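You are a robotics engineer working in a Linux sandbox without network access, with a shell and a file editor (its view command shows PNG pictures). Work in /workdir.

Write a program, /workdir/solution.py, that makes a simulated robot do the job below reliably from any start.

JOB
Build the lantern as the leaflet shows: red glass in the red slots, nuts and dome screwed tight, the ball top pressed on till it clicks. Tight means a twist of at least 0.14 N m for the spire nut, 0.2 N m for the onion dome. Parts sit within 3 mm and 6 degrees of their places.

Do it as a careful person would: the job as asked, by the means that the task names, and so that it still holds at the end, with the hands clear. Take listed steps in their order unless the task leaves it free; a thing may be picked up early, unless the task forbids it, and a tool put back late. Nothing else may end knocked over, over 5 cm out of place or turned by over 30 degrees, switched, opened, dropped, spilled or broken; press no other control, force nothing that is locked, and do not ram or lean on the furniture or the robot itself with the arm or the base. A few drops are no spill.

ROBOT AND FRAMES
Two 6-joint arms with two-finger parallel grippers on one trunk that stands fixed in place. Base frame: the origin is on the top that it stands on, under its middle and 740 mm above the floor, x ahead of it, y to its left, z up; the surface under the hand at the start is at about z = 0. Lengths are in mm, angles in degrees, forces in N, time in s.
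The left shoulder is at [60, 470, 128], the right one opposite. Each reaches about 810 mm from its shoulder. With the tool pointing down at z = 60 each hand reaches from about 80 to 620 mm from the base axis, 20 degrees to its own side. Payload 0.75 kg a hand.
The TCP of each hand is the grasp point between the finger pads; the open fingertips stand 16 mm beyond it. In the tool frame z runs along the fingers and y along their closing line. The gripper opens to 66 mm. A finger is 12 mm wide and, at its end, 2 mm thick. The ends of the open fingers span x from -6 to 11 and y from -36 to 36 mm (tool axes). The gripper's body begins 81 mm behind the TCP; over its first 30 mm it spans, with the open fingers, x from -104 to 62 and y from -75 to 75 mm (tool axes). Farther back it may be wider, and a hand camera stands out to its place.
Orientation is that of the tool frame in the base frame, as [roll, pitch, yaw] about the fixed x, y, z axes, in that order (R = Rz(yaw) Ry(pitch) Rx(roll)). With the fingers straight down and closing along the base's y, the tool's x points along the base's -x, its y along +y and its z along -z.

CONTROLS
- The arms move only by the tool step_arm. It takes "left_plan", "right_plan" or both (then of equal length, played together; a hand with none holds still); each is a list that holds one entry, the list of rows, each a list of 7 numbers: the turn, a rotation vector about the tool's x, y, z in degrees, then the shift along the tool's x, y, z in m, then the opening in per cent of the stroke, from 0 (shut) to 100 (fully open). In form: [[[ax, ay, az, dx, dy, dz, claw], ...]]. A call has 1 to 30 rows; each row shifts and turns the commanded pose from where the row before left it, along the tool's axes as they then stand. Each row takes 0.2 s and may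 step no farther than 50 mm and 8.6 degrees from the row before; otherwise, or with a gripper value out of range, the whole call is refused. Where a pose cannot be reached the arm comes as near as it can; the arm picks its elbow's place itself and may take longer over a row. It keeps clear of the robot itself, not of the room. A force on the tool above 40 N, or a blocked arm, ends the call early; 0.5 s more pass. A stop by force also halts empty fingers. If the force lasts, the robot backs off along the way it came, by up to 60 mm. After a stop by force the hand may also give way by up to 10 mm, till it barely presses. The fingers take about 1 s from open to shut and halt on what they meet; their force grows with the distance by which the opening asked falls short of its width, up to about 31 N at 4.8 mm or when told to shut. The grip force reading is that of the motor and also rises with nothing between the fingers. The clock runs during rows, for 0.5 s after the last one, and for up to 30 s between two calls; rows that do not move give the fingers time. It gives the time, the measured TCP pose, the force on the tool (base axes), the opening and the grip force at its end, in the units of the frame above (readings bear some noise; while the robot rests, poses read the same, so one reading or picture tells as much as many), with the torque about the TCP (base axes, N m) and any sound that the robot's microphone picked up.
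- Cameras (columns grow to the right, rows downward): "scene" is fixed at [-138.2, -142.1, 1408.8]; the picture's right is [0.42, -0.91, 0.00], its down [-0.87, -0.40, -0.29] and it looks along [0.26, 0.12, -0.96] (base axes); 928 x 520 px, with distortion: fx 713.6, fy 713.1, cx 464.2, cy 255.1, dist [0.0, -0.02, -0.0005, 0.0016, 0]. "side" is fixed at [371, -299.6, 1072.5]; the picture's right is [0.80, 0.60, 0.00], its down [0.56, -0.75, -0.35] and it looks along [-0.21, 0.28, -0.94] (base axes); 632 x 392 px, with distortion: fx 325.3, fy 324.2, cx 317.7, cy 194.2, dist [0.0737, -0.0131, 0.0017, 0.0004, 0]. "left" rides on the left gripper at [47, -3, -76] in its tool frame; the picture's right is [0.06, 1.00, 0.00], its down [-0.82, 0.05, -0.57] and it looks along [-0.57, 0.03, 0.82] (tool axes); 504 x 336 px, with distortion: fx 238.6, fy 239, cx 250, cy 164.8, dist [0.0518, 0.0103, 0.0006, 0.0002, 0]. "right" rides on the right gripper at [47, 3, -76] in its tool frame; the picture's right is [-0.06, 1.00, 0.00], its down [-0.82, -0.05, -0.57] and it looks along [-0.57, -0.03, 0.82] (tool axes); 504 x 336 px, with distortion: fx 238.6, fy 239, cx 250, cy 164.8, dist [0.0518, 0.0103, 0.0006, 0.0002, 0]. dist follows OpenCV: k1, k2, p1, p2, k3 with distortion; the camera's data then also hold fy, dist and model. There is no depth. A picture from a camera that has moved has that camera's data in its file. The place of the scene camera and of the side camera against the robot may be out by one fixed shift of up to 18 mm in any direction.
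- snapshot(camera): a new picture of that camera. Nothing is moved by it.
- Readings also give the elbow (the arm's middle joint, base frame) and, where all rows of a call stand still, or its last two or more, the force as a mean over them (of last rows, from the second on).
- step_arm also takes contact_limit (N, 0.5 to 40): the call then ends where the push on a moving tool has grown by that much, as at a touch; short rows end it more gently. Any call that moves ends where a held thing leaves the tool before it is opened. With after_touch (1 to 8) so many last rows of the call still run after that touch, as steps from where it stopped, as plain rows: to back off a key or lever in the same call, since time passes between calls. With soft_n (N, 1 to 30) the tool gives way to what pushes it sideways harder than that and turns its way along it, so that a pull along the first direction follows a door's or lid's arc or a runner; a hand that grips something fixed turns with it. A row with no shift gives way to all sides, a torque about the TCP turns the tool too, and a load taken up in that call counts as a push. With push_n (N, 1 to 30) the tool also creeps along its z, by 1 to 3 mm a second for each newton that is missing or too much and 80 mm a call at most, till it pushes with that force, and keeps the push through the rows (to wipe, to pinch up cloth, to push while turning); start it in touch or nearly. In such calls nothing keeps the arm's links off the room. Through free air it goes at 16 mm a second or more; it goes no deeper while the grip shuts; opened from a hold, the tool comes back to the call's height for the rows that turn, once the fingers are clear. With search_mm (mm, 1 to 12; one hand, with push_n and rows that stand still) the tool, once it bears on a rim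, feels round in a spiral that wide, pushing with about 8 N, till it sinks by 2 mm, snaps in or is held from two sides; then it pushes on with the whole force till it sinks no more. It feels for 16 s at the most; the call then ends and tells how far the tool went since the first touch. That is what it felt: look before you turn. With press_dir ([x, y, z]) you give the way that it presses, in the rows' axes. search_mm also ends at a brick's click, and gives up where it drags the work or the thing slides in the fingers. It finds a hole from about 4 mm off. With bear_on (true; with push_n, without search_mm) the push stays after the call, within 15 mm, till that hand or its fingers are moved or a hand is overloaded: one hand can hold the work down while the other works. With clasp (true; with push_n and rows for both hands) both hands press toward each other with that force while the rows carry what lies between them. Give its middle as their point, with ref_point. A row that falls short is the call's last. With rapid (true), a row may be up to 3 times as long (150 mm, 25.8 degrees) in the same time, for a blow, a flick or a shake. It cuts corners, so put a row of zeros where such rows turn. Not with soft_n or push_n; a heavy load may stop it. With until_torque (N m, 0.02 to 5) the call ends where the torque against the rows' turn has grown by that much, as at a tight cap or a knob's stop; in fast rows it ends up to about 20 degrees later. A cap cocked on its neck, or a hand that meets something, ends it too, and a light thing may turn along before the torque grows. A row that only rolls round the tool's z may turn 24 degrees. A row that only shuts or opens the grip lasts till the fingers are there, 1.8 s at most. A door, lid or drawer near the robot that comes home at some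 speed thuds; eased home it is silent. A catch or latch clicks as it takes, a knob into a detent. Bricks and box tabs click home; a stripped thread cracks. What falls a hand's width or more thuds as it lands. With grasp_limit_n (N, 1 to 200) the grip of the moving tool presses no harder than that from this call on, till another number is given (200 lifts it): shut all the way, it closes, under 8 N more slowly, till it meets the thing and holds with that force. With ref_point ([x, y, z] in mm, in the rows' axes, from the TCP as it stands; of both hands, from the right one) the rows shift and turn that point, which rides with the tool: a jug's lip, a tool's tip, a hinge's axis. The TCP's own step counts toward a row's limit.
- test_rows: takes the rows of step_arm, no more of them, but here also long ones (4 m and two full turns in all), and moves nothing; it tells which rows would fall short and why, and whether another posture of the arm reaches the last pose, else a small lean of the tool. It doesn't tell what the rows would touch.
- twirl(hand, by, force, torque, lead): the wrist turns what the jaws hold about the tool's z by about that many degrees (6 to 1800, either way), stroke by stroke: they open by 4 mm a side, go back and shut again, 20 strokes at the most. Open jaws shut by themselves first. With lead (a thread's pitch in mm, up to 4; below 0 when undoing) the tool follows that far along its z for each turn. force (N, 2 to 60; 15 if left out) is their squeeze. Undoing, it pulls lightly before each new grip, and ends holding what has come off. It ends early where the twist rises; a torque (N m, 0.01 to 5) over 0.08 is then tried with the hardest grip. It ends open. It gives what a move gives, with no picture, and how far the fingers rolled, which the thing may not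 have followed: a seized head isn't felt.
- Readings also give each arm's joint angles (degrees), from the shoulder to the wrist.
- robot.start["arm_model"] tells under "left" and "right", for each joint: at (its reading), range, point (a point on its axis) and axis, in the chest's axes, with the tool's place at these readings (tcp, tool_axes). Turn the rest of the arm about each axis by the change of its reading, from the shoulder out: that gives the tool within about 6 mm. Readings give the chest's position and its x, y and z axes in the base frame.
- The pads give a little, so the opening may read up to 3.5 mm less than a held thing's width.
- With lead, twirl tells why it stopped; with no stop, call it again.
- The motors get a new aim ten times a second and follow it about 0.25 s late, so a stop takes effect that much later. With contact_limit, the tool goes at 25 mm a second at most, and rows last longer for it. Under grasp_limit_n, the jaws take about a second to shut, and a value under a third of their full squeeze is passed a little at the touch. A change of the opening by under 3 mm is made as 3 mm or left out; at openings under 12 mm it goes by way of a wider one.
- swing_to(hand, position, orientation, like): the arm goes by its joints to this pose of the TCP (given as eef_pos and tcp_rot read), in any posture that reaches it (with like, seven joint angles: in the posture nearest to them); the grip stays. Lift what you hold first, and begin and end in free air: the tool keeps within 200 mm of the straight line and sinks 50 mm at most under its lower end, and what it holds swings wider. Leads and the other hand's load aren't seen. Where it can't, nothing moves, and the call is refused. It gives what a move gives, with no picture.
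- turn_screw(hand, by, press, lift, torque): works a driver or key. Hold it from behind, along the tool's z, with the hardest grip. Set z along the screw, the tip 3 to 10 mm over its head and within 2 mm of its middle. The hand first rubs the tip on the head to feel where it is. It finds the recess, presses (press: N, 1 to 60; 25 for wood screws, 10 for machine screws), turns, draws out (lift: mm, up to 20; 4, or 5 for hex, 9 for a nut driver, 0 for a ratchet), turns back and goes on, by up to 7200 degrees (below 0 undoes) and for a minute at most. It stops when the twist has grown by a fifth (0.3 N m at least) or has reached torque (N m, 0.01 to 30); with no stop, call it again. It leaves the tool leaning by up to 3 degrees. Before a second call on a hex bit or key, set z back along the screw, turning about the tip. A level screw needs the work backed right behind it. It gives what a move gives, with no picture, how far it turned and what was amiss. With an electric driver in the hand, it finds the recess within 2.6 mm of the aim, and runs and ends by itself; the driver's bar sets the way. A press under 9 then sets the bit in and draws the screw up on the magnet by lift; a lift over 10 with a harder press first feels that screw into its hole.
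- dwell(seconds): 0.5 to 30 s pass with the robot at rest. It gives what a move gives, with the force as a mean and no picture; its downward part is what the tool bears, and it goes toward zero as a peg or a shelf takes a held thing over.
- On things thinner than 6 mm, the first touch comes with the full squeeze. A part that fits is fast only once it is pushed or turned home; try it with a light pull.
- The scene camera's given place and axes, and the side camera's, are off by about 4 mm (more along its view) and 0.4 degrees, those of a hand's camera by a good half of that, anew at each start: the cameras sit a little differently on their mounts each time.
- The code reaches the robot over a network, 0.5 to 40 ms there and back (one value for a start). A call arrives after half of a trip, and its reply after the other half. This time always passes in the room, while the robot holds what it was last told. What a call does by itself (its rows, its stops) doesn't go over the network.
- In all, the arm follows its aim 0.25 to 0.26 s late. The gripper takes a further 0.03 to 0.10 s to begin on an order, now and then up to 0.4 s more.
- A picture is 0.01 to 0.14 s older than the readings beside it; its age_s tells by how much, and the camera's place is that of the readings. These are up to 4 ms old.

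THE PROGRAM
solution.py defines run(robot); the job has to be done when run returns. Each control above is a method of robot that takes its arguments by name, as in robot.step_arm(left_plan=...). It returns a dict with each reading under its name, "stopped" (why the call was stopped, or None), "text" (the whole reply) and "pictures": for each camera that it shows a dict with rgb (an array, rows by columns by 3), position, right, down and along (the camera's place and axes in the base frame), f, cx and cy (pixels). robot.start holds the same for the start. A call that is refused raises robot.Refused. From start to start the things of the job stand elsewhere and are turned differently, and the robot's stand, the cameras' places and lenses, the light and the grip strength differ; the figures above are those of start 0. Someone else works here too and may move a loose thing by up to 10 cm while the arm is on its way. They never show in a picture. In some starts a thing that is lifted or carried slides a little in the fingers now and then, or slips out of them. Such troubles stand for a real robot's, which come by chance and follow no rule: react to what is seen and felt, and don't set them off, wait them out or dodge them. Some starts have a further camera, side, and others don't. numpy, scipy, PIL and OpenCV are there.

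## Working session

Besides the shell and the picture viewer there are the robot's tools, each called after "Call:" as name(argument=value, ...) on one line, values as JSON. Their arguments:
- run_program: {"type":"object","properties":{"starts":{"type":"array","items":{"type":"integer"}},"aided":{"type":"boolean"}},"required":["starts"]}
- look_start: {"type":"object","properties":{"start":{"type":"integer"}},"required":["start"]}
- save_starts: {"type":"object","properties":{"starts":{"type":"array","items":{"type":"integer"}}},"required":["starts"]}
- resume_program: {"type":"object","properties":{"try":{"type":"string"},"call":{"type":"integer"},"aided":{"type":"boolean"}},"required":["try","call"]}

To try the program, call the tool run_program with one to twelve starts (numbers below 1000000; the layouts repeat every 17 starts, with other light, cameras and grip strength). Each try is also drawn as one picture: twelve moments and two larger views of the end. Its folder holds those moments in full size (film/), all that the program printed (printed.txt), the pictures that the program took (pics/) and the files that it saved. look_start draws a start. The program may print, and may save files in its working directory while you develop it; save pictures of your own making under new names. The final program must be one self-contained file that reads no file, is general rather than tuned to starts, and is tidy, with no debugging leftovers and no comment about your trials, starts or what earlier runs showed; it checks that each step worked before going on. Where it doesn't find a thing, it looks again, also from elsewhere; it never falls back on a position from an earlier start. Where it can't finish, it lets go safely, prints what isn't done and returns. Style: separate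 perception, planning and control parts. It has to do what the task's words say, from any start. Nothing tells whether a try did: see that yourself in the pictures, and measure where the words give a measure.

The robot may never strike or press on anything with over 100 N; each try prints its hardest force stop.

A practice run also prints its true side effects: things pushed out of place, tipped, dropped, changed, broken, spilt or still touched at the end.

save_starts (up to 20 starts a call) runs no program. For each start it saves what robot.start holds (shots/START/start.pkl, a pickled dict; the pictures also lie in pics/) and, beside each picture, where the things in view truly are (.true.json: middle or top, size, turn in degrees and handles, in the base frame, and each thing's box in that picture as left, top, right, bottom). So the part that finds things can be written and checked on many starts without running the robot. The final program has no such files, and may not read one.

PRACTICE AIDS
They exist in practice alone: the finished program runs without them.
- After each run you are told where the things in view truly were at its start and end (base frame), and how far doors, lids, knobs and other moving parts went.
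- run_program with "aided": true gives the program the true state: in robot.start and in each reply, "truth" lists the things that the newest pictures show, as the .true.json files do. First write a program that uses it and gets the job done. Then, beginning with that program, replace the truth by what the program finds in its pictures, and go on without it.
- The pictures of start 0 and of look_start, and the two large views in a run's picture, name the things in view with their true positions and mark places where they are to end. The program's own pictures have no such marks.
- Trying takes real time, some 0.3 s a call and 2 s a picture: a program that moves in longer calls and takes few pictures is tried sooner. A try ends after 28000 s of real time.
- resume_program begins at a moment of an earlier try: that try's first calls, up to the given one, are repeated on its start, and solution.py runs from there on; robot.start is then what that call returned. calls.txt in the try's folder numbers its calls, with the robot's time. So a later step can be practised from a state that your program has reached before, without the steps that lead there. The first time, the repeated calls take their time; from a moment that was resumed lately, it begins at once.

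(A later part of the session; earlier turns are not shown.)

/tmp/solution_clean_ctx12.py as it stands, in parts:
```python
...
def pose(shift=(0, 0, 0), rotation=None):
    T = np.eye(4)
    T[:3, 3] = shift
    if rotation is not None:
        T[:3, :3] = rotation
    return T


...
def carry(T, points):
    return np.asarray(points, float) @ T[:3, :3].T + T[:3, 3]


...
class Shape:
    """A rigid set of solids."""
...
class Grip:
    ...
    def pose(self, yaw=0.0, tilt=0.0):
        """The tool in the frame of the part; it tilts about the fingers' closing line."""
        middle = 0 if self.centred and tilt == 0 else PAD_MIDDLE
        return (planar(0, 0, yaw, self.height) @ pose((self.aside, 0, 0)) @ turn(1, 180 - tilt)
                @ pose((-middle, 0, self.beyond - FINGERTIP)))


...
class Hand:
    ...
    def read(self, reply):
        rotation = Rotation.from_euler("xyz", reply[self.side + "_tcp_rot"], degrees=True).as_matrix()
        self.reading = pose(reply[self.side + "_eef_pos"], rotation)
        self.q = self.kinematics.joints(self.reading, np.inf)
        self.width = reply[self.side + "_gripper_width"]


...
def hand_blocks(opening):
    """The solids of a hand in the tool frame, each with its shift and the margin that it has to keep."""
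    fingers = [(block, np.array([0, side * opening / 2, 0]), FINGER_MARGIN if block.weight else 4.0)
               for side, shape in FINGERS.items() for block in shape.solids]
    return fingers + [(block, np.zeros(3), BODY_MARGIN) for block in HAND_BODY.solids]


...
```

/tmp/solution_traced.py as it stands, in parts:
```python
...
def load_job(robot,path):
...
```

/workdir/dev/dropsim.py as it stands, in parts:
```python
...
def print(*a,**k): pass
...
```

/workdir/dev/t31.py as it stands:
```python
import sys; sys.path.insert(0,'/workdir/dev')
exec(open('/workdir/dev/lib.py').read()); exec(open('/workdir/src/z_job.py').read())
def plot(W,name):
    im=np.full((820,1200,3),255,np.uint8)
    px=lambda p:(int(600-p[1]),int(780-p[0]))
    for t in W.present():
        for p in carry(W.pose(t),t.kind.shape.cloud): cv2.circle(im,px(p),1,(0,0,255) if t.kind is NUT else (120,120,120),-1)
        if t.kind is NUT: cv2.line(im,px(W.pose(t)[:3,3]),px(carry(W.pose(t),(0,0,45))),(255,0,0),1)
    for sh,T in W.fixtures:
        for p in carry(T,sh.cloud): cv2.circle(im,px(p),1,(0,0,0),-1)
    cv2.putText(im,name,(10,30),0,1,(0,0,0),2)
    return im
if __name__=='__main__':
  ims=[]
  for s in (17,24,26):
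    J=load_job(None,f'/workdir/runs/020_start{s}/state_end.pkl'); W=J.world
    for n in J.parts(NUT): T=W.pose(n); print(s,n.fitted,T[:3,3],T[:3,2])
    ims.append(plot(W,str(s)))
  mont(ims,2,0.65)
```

```bash
cd /workdir; export OMP_NUM_THREADS=1 OPENBLAS_NUM_THREADS=1; awk -F'[[ ]' '($2>=68 && $2<=82) || ($2>=94 && $2<=106)' runs/032_start36/trace.txt | cut -c1-250; cat > dev/t57.py <<'E'
exec(open('/workdir/dev/t31.py').read().split("\nif __name__")[0])
L=pickle.load(open('/workdir/runs/032_start36/log.pkl','rb'))
for n,name,k,o in L:
    if n in (78,79,80,102,103,104): print(n,name,o['right_eef_pos'],o['right_tcp_rot'],o['right_force'],o['right_joint angles'],len(k.get('right_plan',[[]])[0]))
J=load_job(None,'/workdir/runs/032_start36/state_trouble80.pkl'); W=J.world; H=W.hands['right']
T=W.pose(H); print(T)
for b,at,m in hand_blocks(H.width):
    P=carry(T,Shape([b]).cloud+at); r=np.hypot(P[:,0],P[:,1]); i=r.argmin(); print(round(r[i],1),P[i])
E
python3 dev/t57.py
```

```text
[70 935s] fit 70 panel match 0.92 n 84 cost 0.70 d [-0.93  0.17 -0.23 -0.05 -0.47  0.02]
[71 937s] settle 18 [-1.84  0.9   2.35  0.14  0.21  0.41] [0. 0. 0. 0. 0. 0.]
[72 938s] settle 8 [-0.65  0.37  1.63  0.32  0.08 -0.04] [ 1.29 -0.63 -1.18 -0.04 -0.06 -0.24]
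[73 938s] fit 73 panel match 0.99 n 99 cost 1.04 d [-0.02 -0.36  0.46 -0.1   0.21  0.05]
[74 939s] settle 4 [-0.01  0.46  1.61  0.41  0.01 -0.35] [ 1.29 -0.63 -1.18 -0.04 -0.06 -0.24]
[75 939s] settle 0.50 [-0.15 -0.24  0.16  0.18  0.23  0.17] [ 1.3  -0.96 -1.98 -0.16 -0.07 -0.03]
[77 942s] gripped panel 43.20 27.00 [0.2, -4.0, 8.9]
[78 943s] lifted 43.20 [85.98 70.25 31.5 ]
[79 945s] REPLY step_arm right hand out of reach, approached as far as the arm can: row 7 (row 7: the arm would meet the robot's body; short by 5.0 mm and 3.0 degrees) | stopped in row 8 (right hand): the force on the tool passed its limit at 40 N (t
[79 945s] PRINT The right arm stopped: stopped in row 8 (right hand): the force on the tool passed its limit at 40 N (the readings are from after the stop) (hand on the robot's body); the commanded pose is now the measured one
[80 946s] REPLY swing_to stopped (right hand): the arm was blocked (hand on the robot's body); the commanded pose is now the measured one
[80 946s] CHECKPOINT noway80 call 80
[80 946s] PRINT Trouble: the right arm was stopped on its way.
[80 946s] TROUBLE the right arm was stopped on its way [ 55.91 -13.74  26.77] ['_insert2', 'insert', 'bring', '_travel2', 'travel', 'follow'] TRUE pierced brass panel [57.0, -14.0, 23.0] yaw 154.0 tilt 103 z [11.0, 35.0]
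[80 946s] CHECKPOINT trouble80 call 80
[81 947s] CHECKPOINT noway81 call 81
[81 947s] PRINT Trouble: the right arm has no clear way.
[81 947s] TROUBLE the right arm has no clear way [ 61.62 -13.75  78.55] ['_insert2', 'insert', 'bring', '_travel2', 'travel'] TRUE pierced brass panel [73.0, 2.0, 48.0] yaw 155.0 tilt 151 z [5.0, 91.0]
[81 947s] CHECKPOINT trouble81 call 81
[82 949s] CHECKPOINT noway82 call 82
[82 949s] PRINT Trouble: the right arm has no clear way.
[82 949s] TROUBLE the right arm has no clear way [ 62.8  -13.42 132.19] ['_insert2', 'insert', 'bring', '_travel2', 'travel'] TRUE pierced brass panel [76.0, 5.0, 101.0] yaw 154.0 tilt 156 z [56.0, 146.0]
[82 949s] CHECKPOINT trouble82 call 82
[95 969s] fit 95 panel match 0.89 n 101 cost 0.70 d [-0.11 -0.08 -0.33  0.28  0.05 -0.04]
[96 971s] settle 18 [ 0.02  5.08  7.06  1.54 -0.02 -0.28] [0. 0. 0. 0. 0. 0.]
[97 972s] settle 8 [-0.25  2.06  3.83  1.36  0.04  0.1 ] [-0.01 -3.56 -3.53 -0.46  0.01  0.17]
[98 972s] fit 98 panel match 0.78 n 130 cost 1.28 d [ 0.15  0.4  -0.32  0.09 -0.03  0.11]
[99 973s] settle 4 [-0.05  2.55  5.01  1.22 -0.01  0.13] [-0.01 -3.56 -3.53 -0.46  0.01  0.17]
[100 974s] settle 0.50 [-0.24  0.22  2.55  1.13  0.02  0.12] [ 0.02 -5.34 -6.04 -0.83  0.01  0.09]
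[101 975s] settle 0.10 [-0.05 -0.77  0.28  0.81  0.01 -0.08] [ 0.19 -5.5  -7.31 -1.17  0.    0.02]
[103 976s] REPLY step_arm stopped in row 1 (right hand): the force on the tool passed its limit at 40 N (the readings are from after the stop); the commanded pose is now the measured one
[103 976s] PRINT The right arm stopped: stopped in row 1 (right hand): the force on the tool passed its limit at 40 N (the readings are from after the stop); the commanded pose is now the measured one
[104 977s] gripped panel 44.60 0.10 [-0.1, -0.8, 6.6]
[105 979s] lifted 43.20 [  66.71 -139.3    24.61]
78 step_arm [80.3, 71.0, 46.5] [178.6, -14.7, -150.5] [-0.8, -1.6, -9.6] [83.2, 49.9, 0.0, 47.1, 12.7, 90.7, 53.1] 3
79 step_arm [71.9, 24.2, 47.6] [179.4, -6.6, -110.3] [-0.9, -11.8, -6.6] [87.6, 37.0, 0.0, 69.6, 2.7, 79.5, 17.2] 19
80 swing_to [72.3, 24.7, 47.6] [179.4, -6.5, -110.6] [-0.4, 7.7, 0.2] [87.5, 37.0, 0.0, 69.6, 2.7, 79.4, 17.5] 0
102 step_arm [105.7, -148.4, 17.1] [-178.4, 0.3, -18.6] [-1.7, -2.0, 19.3] [81.9, 7.3, 0.0, 124.9, 0.0, 46.2, -79.5] 1
103 step_arm [104.5, -151.8, 16.6] [-179.1, 0.3, -18.9] [-0.8, -2.6, -2.0] [82.0, 7.1, 0.0, 125.3, 0.1, 46.7, -79.2] 2
104 swing_to [104.4, -152.0, 16.6] [-179.1, 0.3, -18.9] [-0.1, -0.8, 6.6] [82.0, 7.1, 0.0, 125.2, 0.2, 46.7, -79.3] 0
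[[-0.43 -0.9  -0.06 72.84]
 [-0.89  0.43 -0.11 21.29]
 [ 0.13  0.01 -0.99 47.7 ]
 [ 0.    0.    0.    1.  ]]
88.0 [87.91  2.96 32.76]
84.4 [ 83.57 -11.59 103.28]
37.4 [ 15.38  34.05 100.17]
26.2 [ 15.77  20.95 103.68]
26.6 [ 11.13  24.21 134.02]
34.9 [ 31.84 -14.24 124.91]
94.0 [ 68.52  64.35 137.8 ]
27.5 [ 25.77   9.67 159.3 ]
```

```bash
cd /workdir && wc -l src/*.py && cat src/f_planner.py
```

```text
   255 src/a_geometry.py
   129 src/b_parts.py
   202 src/c_tracker.py
   265 src/d_world.py
   304 src/e_search.py
   468 src/f_planner.py
   211 src/g_control.py
   320 src/h_lookout.py
   282 src/i_handling.py
   130 src/j_fastening.py
   207 src/z_job.py
  2773 total

# ======================================================================================
# Planning
# ======================================================================================

JOINT_LOW = np.array([-140, -45, 19, -110, 10, -171])
JOINT_HIGH = np.array([140, 79, 150, 110, 122, 171])
BODY_MARGIN, FINGER_MARGIN = 7.0, 1.5
PARKED = np.array([0, -8, 78, 0, 110, 0.0])
DOWN = np.array([0, 0, -1.0])
HOVER = 45.0


def pointing(direction, tilt, roll):
    """The tool pointing down, tilted towards a heading and rolled."""
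    return turn(2, direction) @ turn(1, 180 - tilt) @ turn(2, roll)


def hand_blocks(opening):
    """The solids of a hand in the tool frame, each with its shift and the margin that it has to keep."""
    fingers = [(block, np.array([0, side * opening / 2, 0]), FINGER_MARGIN if block.weight else 4.0)
               for side, shape in FINGERS.items() for block in shape.solids]
    return fingers + [(block, np.zeros(3), BODY_MARGIN) for block in HAND_BODY.solids]


class Space:
    """The room that one hand, with this opening and with what it holds, has among the things.

    hands are those that count, if not both as they stand; with a sweep, they are free to go down by that much.
    A hand that is grasping needs the gap between its fingers free, too.
    """

    def __init__(self, world, hand, opening, without=(), hands=None, sweep=0.0, grasping=False):
        self.world, self.hand = world, hand
        blocks = hand_blocks(opening)
        load = [t for t in world.present(without) if hand in lineage(t)]
        for thing in load:
            shape = thing.kind.shape
            blocks.append((box(*zip(shape.low, shape.high)).moved(world.relative(thing, hand)), np.zeros(3), 2.0))
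        self.corners = np.vstack([b.corners + at for b, at, _ in blocks])
        self.margins = np.concatenate([[margin if margin > FINGER_MARGIN else -9] * len(b.corners) for b, _, margin in blocks])
        if grasping:
            blocks.append((Block([(x, side * opening / 3, z - 2) for x, _, z in BLADE for side in (-1, 1)]), np.zeros(3), 3.5))
        self.planes = np.vstack([np.c_[b.planes[:, :3], b.planes[:, 3] - b.planes[:, :3] @ at - margin] for b, at, margin in blocks])
        self.first_plane = np.cumsum([0] + [len(b.planes) for b, _, _ in blocks])[:-1]
        clouds = [world.cloud([*without, *load])]
        self.floor = 0.0 if load else world.floor()
        for other in world.hands.values() if hands is None else hands:
            if other is not hand:
                elbow, wrist, tool = other.kinematics.frames(other.q)
                parts = [carry(tool, HAND_BODY.cloud)]
                parts += [carry(tool, shape.cloud + (0, side * other.width / 2, 0)) for side, shape in FINGERS.items()]
                parts += [np.linspace(elbow[:3, 3], wrist[:3, 3], 12) + 45 * d for d in np.vstack([np.eye(3), -np.eye(3)])]
                clouds += [np.vstack(parts)[::2] + depth * DOWN for depth in np.linspace(0, sweep, 1 + int(sweep / 25))]
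        self.cloud = np.vstack(clouds).astype(np.float32)

    def joints(self, T):
        q = self.hand.kinematics.joints(T)
        if q is not None:
            reading = q - self.world.joint_errors(self.hand, q)
            clear_of_wall = self.hand.kinematics.elbow_back(q)[1] > self.world.right_wall + 45
            if clear_of_wall and np.all((reading > JOINT_LOW) & (reading < JOINT_HIGH)):
                return q
        return None

    def room(self, T, enough=30.0):
        """The spare clearance with the tool at T, up to enough; negative where it collides or can't reach."""
        q = self.joints(T)
        if q is None:
            return -np.inf
        elbow, wrist = [frame[:3, 3] for frame in self.hand.kinematics.frames(q)[:2]]
        corners = carry(T, self.corners)
        spare = min(enough, np.min(corners[:, 2] - self.margins) - self.floor,
                    corners[:, 1].min() - self.world.right_wall - 5, self.world.far_wall - 5 - corners[:, 0].max())
        if spare < 0 or corners[:, 2].min() < -0.5:
            return min(spare, -1.0)
        reach = enough + BODY_MARGIN
        near = self.cloud[self.cloud[:, 2] > corners[:, 2].min() - reach]
        local = (near - T[:3, 3]) @ T[:3, :3]
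        local = local[np.all((local > self.corners.min(axis=0) - reach) & (local < self.corners.max(axis=0) + reach), axis=1)]
        if len(local):
            spare = min(spare, np.maximum.reduceat(self.planes[:, :3] @ local.T + self.planes[:, 3:], self.first_plane).min())
        high = near[near[:, 2] > min(wrist[2], elbow[2]) - 50 - enough] - wrist
        if len(high):
            along = np.clip(high @ unit(elbow - wrist), 0, np.linalg.norm(elbow - wrist))
            spare = min(spare, np.linalg.norm(high - np.outer(along, unit(elbow - wrist)), axis=1).min() - 48)
        return spare

    def clear(self, a, b, spare):
        """Whether the straight way between two sets of joints keeps this clearance."""
        count = 2 + int(np.max(np.abs(b - a) * (9, 9, 8, 4, 4, 2)) / 14)
        shares = np.linspace(0, 1, count)[1:]
        return all(self.room(self.hand.kinematics.forward(a + share * (b - a)), spare + 1) >= spare
                   for share in sorted(shares, key=lambda s: abs(s - 0.5)))

    def exits(self, q, spare):
        """Joints higher up that are reached from q on a clear way; the tool leans or draws in where it is short of reach."""
        T = self.hand.kinematics.forward(q)
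        inward = unit((self.hand.kinematics.shoulder - T[:3, 3]) * (1, 1, 0))
        here = self.room(T)
        need = min(spare, here - 1.5) if np.isfinite(here) else -np.inf
        found = [(q, need)]
        for height in (25, 50, 90, 140, 200):
            for lean, pull in ((0, 0), (7, 0), (14, 0), (0, 40), (22, 0), (22, 40), (0, 100), (22, 100), (22, 170)):
                rotation = from_twist(np.r_[0, 0, 0, lean * np.cross(inward, DOWN)])[:3, :3] @ T[:3, :3]
                option = self.joints(pose(T[:3, 3] + pull * inward - height * DOWN, rotation))
                if option is not None and self.clear(q, option, need):
                    found.append((option, spare))
                    break
        return found

    def path(self, start, goal):
        """A list of joints from start to goal along which the hand stays clear, or None."""
        middle = np.array([(start[0] + goal[0]) / 2, 0, 85, 0, 95, (start[5] + goal[5]) / 2])
        drawn_in = [np.array([q[0], 4, 76, 0, 100, q[5]]) for q in (start, goal)]
        if self.clear(start, goal, 20):
            return [start, goal]
        for spare in (25.0, 15.0, 6.0, 1.0):
            ways = [([start, a, *via, b, goal], min(need1, need2) if not via and min(need1, need2) > spare - 6 else spare)
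                    for (a, need1), (b, need2) in itertools.product(self.exits(start, spare), self.exits(goal, spare))
                    for via in ([], [middle], drawn_in)]
            for points, need in sorted(ways, key=lambda way: sum(effort(a, b) for a, b in zip(way[0], way[0][1:]))):
                if all(self.clear(a, b, need) for a, b in zip(points[1:], points[2:-1])):
                    return [start] + [b for a, b in zip(points, points[1:]) if b is not a]
        return None


def effort(a, b):
    """About how many seconds the way between two sets of joints takes."""
    return np.max(np.abs(b - a) / (22, 25, 25, 40, 40, 40))


def strain(q):
    """A penalty for joints near the ends of their ranges."""
    return np.sum(np.maximum(1 - np.minimum(q - JOINT_LOW, JOINT_HIGH - q) / (10, 10, 14, 15, 15, 12), 0) ** 2)


def viewpoint(space, point, distance, slant, unlike=(), without=(), roll=None, radius=12.0):
    """A tool pose from which the camera sees what is within a radius of a point, about slant degrees off the vertical.

    Directions that differ from those from the points in unlike are preferred.
    """
    world, hand = space.world, space.hand
    sights = [(-0.35, 0)] if roll is not None or radius > 35 else [(-0.33, 0), (-0.25, -0.5), (-0.25, 0.5)]
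    rolls = [roll] if roll is not None else [hand.q[5], *range(-150, 151, 50)]
    leans = [(0, 0), *itertools.product(range(0, 360, 45), (15, 30, 45))]
    outward, options = heading(point - hand.kinematics.shoulder), []
    for (direction, tilt), angle, sight in itertools.product(leans, rolls, sights):
        T = pointing(outward + direction, tilt, angle + direction)
        ray = T[:3, :3] @ unit(np.array([*sight, 1]))
        T[:3, 3] = point - distance * ray - T[:3, :3] @ hand.camera.rest[:3, 3]
        q = space.joints(T) if carry(T, space.corners)[:, 2].min() > max(space.floor + 6, OVER_SHORT_PARTS) else None
        if q is not None:
            similar = sum(max(0, 1 - angle_between(ray, point - other) / 45) for other in unlike)
            options.append((effort(hand.q, q) / 2 + 2 * strain(q) + abs(angle_between(ray, DOWN) - slant) / 12 + 4 * similar, T))
    others = world.solids(without=without, but=hand)
    probes = point + np.vstack([np.zeros(3), -12 * DOWN, radius * np.eye(3)[:2], -radius * np.eye(3)[:2]])
    best, least = None, np.inf
    for cost, T in sorted(options, key=lambda option: option[0])[:200]:
        if cost < least and space.room(T, 16) >= 15:
            back = inverse(T @ hand.camera.rest)
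            cost += 12 * covered([(shape, back @ at) for shape, at in others], carry(back, probes), 0.95).mean()
            best, least = (T, cost) if cost < least else (best, least)
    return best


class Place:
    """Where a part can sit: at a pose on a host, or on the table if that is None.

    entry is the height over it at which the part starts to be guided, and stop that from which it has to be screwed or
    pressed home. A part that can't come from straight above comes from aside, which is a shift in the host's axes.
    A place in the air has a holder: the hand that holds the part there, in the posture that it then has.
    """

    def __init__(self, host, rest, entry=0.0, aside=(0, 0, 0), stop=0.0, holder=None):
        self.host, self.rest, self.entry, self.aside, self.stop = host, rest, entry, np.array(aside, float), stop
        self.holder = holder

    def pose(self, world):
        return world.pose(self.host) @ self.rest

    def way(self, world):
        """The shifts from the seat by which a part leaves it."""
        aside, up = world.pose(self.host)[:3, :3] @ self.aside, -DOWN
        if self.aside.any():
            return [(self.entry + 8) * up, aside + (self.entry + 10) * up, 2 * aside + (self.entry + 35) * up]
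        return [(self.entry + 25) * up]


def is_upright(T):
    return T[2, 2] > 0.8


def approach_cost(space, T, shifts):
    """The cost of coming to a tool pose by way of its shifted copies, and the joints there."""
    ends = [space.joints(pose(shift) @ T) for shift in [np.zeros(3), *shifts]]
    spare = -1 if any(q is None for q in ends) else 8
    for shift in [np.zeros(3), *shifts, 0.15 * shifts[0], 0.4 * shifts[0]]:
        spare = min(spare, space.room(pose(shift) @ T, 8)) if spare >= 0 else spare
    if spare < 0:
        return np.inf, None
    tried = sum(np.abs(to_twist(inverse(T) @ other)).max() < 12 for other in space.hand.failed_grasps)
    return 4 * np.mean([strain(q) for q in ends]) + 3 * (1 - spare / 8) ** 2 + abs(ends[0][5]) / 300 + 2 * tried, ends[0]


class Move:
    """A way to carry a part to a place: the hand and its grip, the tool's pose on the part, and the part's on the host."""

    def __init__(self, cost, hand=None, grip=None, hold=None, place=None, seat=None):
        self.cost, self.hand, self.grip, self.hold, self.place, self.seat = cost, hand, grip, hold, place, seat


def grip_choices(kind, start, goal, seat):
    """The tilts with which a part may be held, each with the lean that the part may be left with, and a cost."""
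    screwed = kind in (NUT, DOME) and goal.host is not None
    if not is_upright(seat):
        choices = [(tilt, 0, ((tilt - 90) / 25) ** 2) for tilt in (90, 82, 98, 72, 108, 60, 120)]
    elif not is_upright(start):
        leans = (2, 6, 12, 18) if kind is NUT else (0, 0)
        choices = [] if screwed or kind is PANEL else [(tilt, lean, (lean / 12) ** 2 + 4 * kind.is_long)
                                                       for tilt, lean in zip((42, 46, 52, 58), leans)]
    else:
        choices = [(tilt, 0, (tilt / 25) ** 2) for tilt in ((0,) if screwed else (0, 10, 20, 28, 36, 44))]
    return [(sign * tilt, sign * lean, cost + 0.4 * (sign < 0 and is_upright(start)))
            for tilt, lean, cost in choices for sign in ((1, -1) if tilt else (1,))]


def tip_heights(T, opening):
    return carry(T, list(itertools.product((-2, 8), (-opening / 2 - 2, opening / 2 + 2), (FINGERTIP,))))[:, 2]


def off_the_table(start, hold, opening):
    """A hold on a part at the pose start, raised by as much as the open fingertips would be in the table."""
    return inverse(start) @ lifted(start @ hold, max(0.1 - tip_heights(start @ hold, opening).min(), 0))


def plan_move(world, part, start, source, goal):
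    """The best way to bring a part from the pose start, at the place source (if any), to the place goal."""
    for grip in (part.kind.grip, *(part.kind.spare_grips if source is None else ())):
        move = plan_move_with(world, part, grip, start, source, goal)
        if move.hand:
            break
    return move


def plan_move_with(world, part, grip, start, source, goal):
    """The best such way with one grip. A part that is to be laid down may be taken askew; it turns between the pads."""
    kind, seat, best = part.kind, goal.pose(world), Move(np.inf)
    yaws1, yaws2 = [grip.yaws if is_upright(T) else (0, 180) for T in (start, seat)]
    slants = [(0, 0)] if is_upright(seat) else list(itertools.product((0, -9, 9), (0, -12, 12, -24, 24)))
    way_out, way_in = [-HOVER * DOWN, *(source.way(world) if source else ())], goal.way(world)
    holders = [source.holder] if source and source.holder else []
    for hand in world.hands.values():
        if any(holder.side == hand.side for holder in holders):
            continue
        taking = Space(world, hand, grip.opening, [part], holders, grasping=source is None)
        leaving = Space(world, hand, grip.release, [part], [])
        for (tilt, lean, cost), (roll, skew) in itertools.product(grip_choices(kind, start, goal, seat), slants):
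            cost += 0.6 * (np.abs(hand.q - PARKED).max() < 12) + abs(roll) / 30 + abs(skew) / 4
            if cost >= best.cost:
                continue
            leaning = pose((0, 0, grip.width / 2 * np.sin(abs(lean) * RAD))) @ turn(1, lean)
            holds = {yaw + roll: grip.pose(yaw + roll, tilt) @ turn(2, skew) for yaw in yaws1}
            if kind is COLUMN:
                holds = {yaw: off_the_table(start, hold, grip.opening) for yaw, hold in holds.items()}
            picks = [(yaw, *approach_cost(taking, start @ hold, way_out)) for yaw, hold in holds.items()]
            picks = [pick for pick in picks if pick[1] < np.inf]
            puts = [(yaw, *approach_cost(leaving, seat @ turn(2, yaw) @ leaning @ grip.pose(0, tilt), way_in))
                    for yaw in yaws2 if picks]
            for (yaw1, cost1, q1), (yaw2, cost2, q2) in itertools.product(picks, puts):
                if cost2 < np.inf and (yaw2 - yaw1) % (kind.period or 1) == 0:
                    total = cost + cost1 + cost2 + (effort(hand.q, q1) + effort(q1, q2)) / 6
                    if total < best.cost:
                        best = Move(total, hand, grip, holds[yaw1], goal, goal.rest @ turn(2, yaw2) @ leaning @ turn(2, -yaw1))
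    return best


def low_holds(world, part, start, hand):
    """The best few ways for a hand to pick up a fallen long part below its top, as triples of cost, grip and hold."""
    picks = []
    for rank, grip in enumerate(part.kind.low_grips):
        taking = Space(world, hand, grip.opening, [part], [], grasping=True)
        for yaw, tilt in itertools.product(grip.yaws, (90, -90, 75, -75, 60, -60, 105, -105)):
            hold = grip.pose(yaw, tilt)
            slant, tips = angle_between((start @ hold)[:3, 2], DOWN), tip_heights(start @ hold, grip.opening)
            uneven = np.ptp(tips) if tips.min() < -0.9 else 0
            if slant < 50 and uneven < 5.5:
                hold = off_the_table(start, hold, grip.opening)
                cost = approach_cost(taking, start @ hold, [-HOVER * DOWN])[0] + uneven / 2
                picks.append((cost + (slant / 30) ** 2 + ((abs(tilt) - 90) / 25) ** 2 + rank / 4, grip, hold))
    return sorted((pick for pick in picks if pick[0] < np.inf), key=lambda pick: pick[0])[:6]


def plan_fetches(world, part, start, hand):
    """The best few ways for a hand to pick up a fallen long part and hold it upright where the other hand reaches it."""
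    taker = Space(world, next(other for other in world.hands.values() if other is not hand), 0, [part], [])
    takes = [part.kind.grip.pose(yaw, tilt) for yaw in range(0, 360, part.kind.period or 90) for tilt in (-20, 20)]
    fetches = []
    for cost, grip, hold in low_holds(world, part, start, hand):
        space, offers = Space(world, hand, grip.release, [part], []), []
        for x, y, z, yaw in itertools.product((170, 230, 290), (-60, 0, 60), (150, 200), range(0, 360, 20)):
            seat = planar(x, y, yaw, z)
            q = space.joints(seat @ hold)
            if q is not None and space.room(seat @ hold, 25) >= 25:
                hard = all(taker.joints(lifted(seat @ take, HOVER)) is None for take in takes)
                offers.append((4 * strain(q) + (abs(y) + z - 150) / 100 + abs(x - 230) / 200 + 3 * hard, seat, q))
        for extra, seat, q in sorted(offers, key=lambda offer: offer[0])[:2]:
            holder = copy.copy(hand)
            holder.q, holder.width = q, grip.width
            fetches.append(Move(cost + extra, hand, grip, hold, Place(None, seat, holder=holder), seat))
    return sorted(fetches, key=lambda fetch: fetch.cost)[:5]


def plan_set_down(world, part, hand):
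    """A tool pose that rests a held part on the table: upright if it is held by its top, else under the upright tool."""
    held, space = world.relative(part, hand), Space(world, hand, part.grip.release, [part], [])
    tool = pose(rotation=held[:3, :3].T) if held[2, 2] < -0.5 else pointing(0, 0, 0)
    tool = lifted(tool, -min(carry(tool @ held, part.kind.shape.cloud)[:, 2].min(), tip_heights(tool, 0).min()))
    options = [spot.rest @ turn(2, yaw) @ tool for spot in free_spots(world, part, Place(None, world.pose(part)), 8)
               for yaw in range(0, 360, 30)]
    return min(options, key=lambda T: approach_cost(space, T, [-HOVER * DOWN])[0])


def free_spots(world, part, goal, count):
    """Places on the table with room round them, near a part and its goal; every other one is well within both arms' reach."""
    spots = np.array(list(itertools.product(range(110, 520, 15), range(-440, 440, 15))), float)
    room = cKDTree(world.cloud([part])[:, :2]).query(spots)[0] - (30 if part.kind.is_long else part.kind.shape.high[0])
    near, far = np.sort([np.linalg.norm(spots - h.kinematics.shoulder[:2], axis=1) for h in world.hands.values()], axis=0)
    costs = (sum(np.linalg.norm(spots - T[:2, 3], axis=1) for T in (world.pose(part), goal.pose(world))) / 400
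             + np.maximum(70 - room, 0) / 20 + np.where(room < 20, np.inf, 0))
    places = []
    while len(places) < count and costs.min() < np.inf:
        spot = spots[np.argmin(costs + (np.maximum(far - 520, 0) / 15 if len(places) % 2 else np.abs(near - 360) / 150))]
        places.append(Place(None, planar(*spot)))
        costs[np.linalg.norm(spots - spot, axis=1) < 60] = np.inf
    return places


def lying_at(world, kind, spot):
    """Places for a part to lie at a spot, across the way to the nearer arm, from where it is easily stood up."""
    toward = min((hand.kinematics.shoulder - spot.rest[:3, 3] for hand in world.hands.values()), key=np.linalg.norm)
    return [Place(None, spot.rest @ turn(2, heading(toward) + angle) @ resting_poses(kind)[1][0]) for angle in (75, -75)]


def cheapest_route(world, part, start, source, routes):
    """The first move of the cheapest of some routes, which are lists of places, with the cost of the whole route."""
    best = Move(np.inf)
    for route in routes:
        moves, total, T, last = [], 2.0 * len(route), start, source
        for place in route:
            if total + len(route) - len(moves) < best.cost:
                moves.append(plan_move(world, part, T, last, place))
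                total, T, last = total + moves[-1].cost, place.pose(world), place
        if len(moves) == len(route) and total < best.cost:
            best, best.cost = moves[0], total
    return best


def plan_route(world, part, start, source, goal, stations):
    """The first move of the best way to bring a part to its goal: directly, or with new grips at stations or in the air."""
    routes = [[goal]] + [[station, goal] for station in stations]
    if not is_upright(start) and not part.kind.is_long:
        routes += [[place, station, goal] for station in stations for place in lying_at(world, part.kind, station)]
    moves = [cheapest_route(world, part, start, source, routes)]
    if part.kind.is_long and part.parent is None:
        for hand in world.hands.values():
            for fetch in plan_fetches(world, part, start, hand):
                fetch.cost += cheapest_route(world, part, fetch.seat, fetch.place, routes).cost
                if fetch.cost < np.inf:
                    moves.append(fetch)
                    break
    return min(moves, key=lambda move: move.cost)


def plan_laying(world, part, hand, holds, place):
    """The first way to lay a long part down at a place that one of some low holds gives."""
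    for (cost, grip, hold), yaw in itertools.product(holds, range(0, 360, part.kind.period or 15)):
        seat = place.rest @ turn(2, yaw)
        drop = max(0.1 - tip_heights(seat @ hold, grip.release).min(), 0)
        if drop < 6 and abs((seat @ hold)[2, 1]) < 0.15 and (seat @ hold)[2, 2] < -0.8:
            seat = lifted(seat, drop)
            cost += approach_cost(Space(world, hand, grip.release, [part], []), seat @ hold, place.way(world))[0]
            if cost < np.inf:
                return Move(cost, hand, grip, hold, place, seat)
    return Move(np.inf)


def plan_clearing(world, part, start, source, goal, stations):
    """A move that lays a fallen long part in the open, from where it can be brought to its goal."""
    holds = {hand: low_holds(world, part, start, hand) for hand in world.hands.values()}
    for spot in free_spots(world, part, goal, 10)[1::2]:
        for place in lying_at(world, part.kind, spot):
            moves = [plan_laying(world, part, hand, holds[hand], place) for hand in holds]
            move = min(plan_move(world, part, start, source, place), *moves, key=lambda move: move.cost)
            if move.hand and plan_route(world, part, place.pose(world), place, goal, stations).hand:
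                return move
    return Move(np.inf)


class Drag(Move):
    """A move in which a fallen part is dragged by a shift, under the fingertips."""

    OPENINGS = {PANEL: 30.0, COLUMN: 7.0}

    def __init__(self, cost, hand, part, start, hold, shift):
        end = pose(shift) @ start
        super().__init__(cost, hand, part.kind.grip, hold, Place(None, end), end)
        self.shift, self.opening = shift, self.OPENINGS[part.kind]


def drag_shifts(world, part):
    """Level shifts that take a fallen part to where it has more room without meeting anything, each with a cost."""
    start, others = world.pose(part), world.solids(without=[part])
    points, tree = carry(lifted(start, 3), part.kind.shape.cloud[::3]), cKDTree(world.cloud([part])[:, :2])
    room, options = tree.query(points[:, :2])[0].min(), []
    for direction in heading(start[:, 2]) + np.arange(0, 360, 15):
        shifts = np.array([polar(length, direction) for length in range(0, 200, 4)])
        paths = points + shifts[:, None]
        met = within(others, paths.reshape(-1, 3)).reshape(paths.shape[:2]).sum(axis=1)
        free = np.minimum.accumulate((met <= met[0]) & np.all(on_the_table(world, paths[..., :2]) == paths[..., :2], axis=(1, 2)))
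        for shift, path in zip(shifts[free][::3], paths[free][::3]):
            gain = min(tree.query(path[:, :2])[0].min(), 30) - room
            if gain > 9:
                options.append((np.linalg.norm(shift) / 60 - gain / 6, shift))
    return sorted(options, key=lambda option: option[0])


def plan_drag(world, part):
    """The best way to drag a long part that lies hemmed in into the open."""
    start, shape, opening = world.pose(part), part.kind.shape, Drag.OPENINGS[part.kind]
    middle, best = carry(start, shape.centre), Move(np.inf)
    if np.ptp(carry(start, shape.cloud)[:, 2]) > 45:
        return best
    spaces = [Space(world, hand, opening, [part], []) for hand in world.hands.values()]
    for (cost, shift), space, yaw in itertools.product(drag_shifts(world, part)[:20], spaces, (0, 180)):
        across = heading(start[:, 2]) + yaw + 90 * (part.kind is PANEL)
        T = planar(*middle[:2], across, middle[2] + part.kind.lying + FINGERTIP) @ pointing(0, 0, 0) @ pose((-PAD_MIDDLE, 0, 0))
        if cost < best.cost:
            way = [share * shift - 2 * DOWN for share in np.linspace(0, 1, 9)]
            cost += approach_cost(space, T, [-HOVER * DOWN, shift - HOVER * DOWN, *way])[0]
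            if cost < best.cost:
                best = Drag(cost, space.hand, part, start, inverse(start) @ T, shift)
    return best


def plan_next(world, part, goal, others):
    """The next move of a part towards its goal, where other places of its kind may serve as stations; or None.

    A long part that has fallen can have either end for its top.
    """
    if part.kind.is_long:
        stations = [place for place in others if all(thing.place is not place for thing in world.things)]
        attempts = [(plan_route, stations)] + [(plan_clearing, stations)] * (part.parent is None)
    else:
        spots = free_spots(world, part, goal, 16)
        attempts = [(plan_route, spots[:6]), (plan_route, spots[6:])]
    for planner, stations in attempts:
        move = planner(world, part, world.pose(part), part.place, goal, stations)
        if part.kind.is_long and part.parent is None:
            world.reverse(part)
            other = planner(world, part, world.pose(part), part.place, goal, stations)
            if other.cost < move.cost:
                return other
            world.reverse(part)
        if move.hand:
            return move
    move = plan_drag(world, part) if part.kind.is_long and part.parent is None else Move(np.inf)
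    return move if move.hand else None
```

```bash
cd /workdir && cat dev/t57.py; ls runs/032_start36 | head -50; grep -n "TROUBLE\|noway\|DONE" runs/032_start36/trace.txt | head -40
```

```text
exec(open('/workdir/dev/t31.py').read().split("\nif __name__")[0])
L=pickle.load(open('/workdir/runs/032_start36/log.pkl','rb'))
for n,name,k,o in L:
    if n in (78,79,80,102,103,104): print(n,name,o['right_eef_pos'],o['right_tcp_rot'],o['right_force'],o['right_joint angles'],len(k.get('right_plan',[[]])[0]))
J=load_job(None,'/workdir/runs/032_start36/state_trouble80.pkl'); W=J.world; H=W.hands['right']
T=W.pose(H); print(T)
for b,at,m in hand_blocks(H.width):
    P=carry(T,Shape([b]).cloud+at); r=np.hypot(P[:,0],P[:,1]); i=r.argmin(); print(round(r[i],1),P[i])
calls.txt
f0003_panel.jpg
f0012_panel_rack.jpg
f0016_panel_rack.jpg
f0018_panel.jpg
f0020_panel.jpg
f0022_panel.jpg
f0024_panel.jpg
f0027_panel.jpg
f0039_panel.jpg
f0047_panel.jpg
f0050_panel.jpg
f0053_panel.jpg
f0056_base.jpg
f0056_column_rack.jpg
f0056_panel_rack.jpg
f0058_base.jpg
f0060_base.jpg
f0060_panel_rack.jpg
f0063_panel.jpg
f0065_panel.jpg
f0067_panel.jpg
f0070_panel.jpg
f0073_panel.jpg
f0086_panel.jpg
f0093_panel.jpg
f0095_panel.jpg
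f0098_panel.jpg
f0108_panel.jpg
f0110_panel.jpg
f0113_panel.jpg
f0127_base.jpg
f0127_panel.jpg
f0130_base.jpg
f0130_panel.jpg
f0137_base.jpg
f0141_base.jpg
f0141_panel.jpg
f0144_nut.jpg
f0147_nut.jpg
f0154_nut.jpg
f0161_nut.jpg
f0164_nut.jpg
f0167_nut.jpg
f0175_nut.jpg
f0186_nut.jpg
f0188_nut.jpg
f0191_nut.jpg
f0198_nut.jpg
f0205_nut.jpg
52:[53 871s] TROUBLE the panel is not where it was [124.76  39.08   1.12] ['take', 'observe_loose'] TRUE pierced brass panel [44.0, 50.0, 1.0] yaw 115.0 tilt 90 z [0.0, 2.0]
86:[80 946s] CHECKPOINT noway80 call 80
88:[80 946s] TROUBLE the right arm was stopped on its way [ 55.91 -13.74  26.77] ['_insert2', 'insert', 'bring', '_travel2', 'travel', 'follow'] TRUE pierced brass panel [57.0, -14.0, 23.0] yaw 154.0 tilt 103 z [11.0, 35.0]
90:[81 947s] CHECKPOINT noway81 call 81
92:[81 947s] TROUBLE the right arm has no clear way [ 61.62 -13.75  78.55] ['_insert2', 'insert', 'bring', '_travel2', 'travel'] TRUE pierced brass panel [73.0, 2.0, 48.0] yaw 155.0 tilt 151 z [5.0, 91.0]
94:[82 949s] CHECKPOINT noway82 call 82
96:[82 949s] TROUBLE the right arm has no clear way [ 62.8  -13.42 132.19] ['_insert2', 'insert', 'bring', '_travel2', 'travel'] TRUE pierced brass panel [76.0, 5.0, 101.0] yaw 154.0 tilt 156 z [56.0, 146.0]
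155:[141 1025s] DONE 14 panel [294.48  25.66  63.83] TRUE pierced brass panel [296.0, 26.0, 63.0] yaw 147.0 tilt 0 z [16.0, 110.0]
285:[278 1240s] DONE 15 roof [264.1  -18.67 126.81] TRUE lantern roof [266.0, -18.0, 126.0] yaw -93.0 tilt 0 z [112.0, 140.0]
302:[291 1255s] TROUBLE the nut is not in the right hand [110.17  99.92  33.76] ['take', 'check_width'] TRUE spire nut [113.0, 100.0, 14.0] yaw 169.0 tilt 0 z [0.0, 27.0]
410:[421 1432s] DONE 16 nut [315.61 -53.82 129.49] TRUE spire nut [187.0, 100.0, 14.0] yaw -176.0 tilt 0 z [0.0, 27.0]
538:[579 1617s] DONE 17 nut [206.17 -44.32 128.54] TRUE spire nut [208.0, -44.0, 129.0] yaw 161.0 tilt 0 z [116.0, 143.0]
651:[722 1774s] DONE 18 nut [267.41  44.33 129.38] TRUE spire nut [208.0, -43.0, 129.0] yaw 162.0 tilt 0 z [116.0, 143.0]
693:[803 1855s] DONE 19 dome [263.43 -16.81 163.06] 
718:[826 1885s] DONE 20 ball [263.48 -16.99 195.61] 
```

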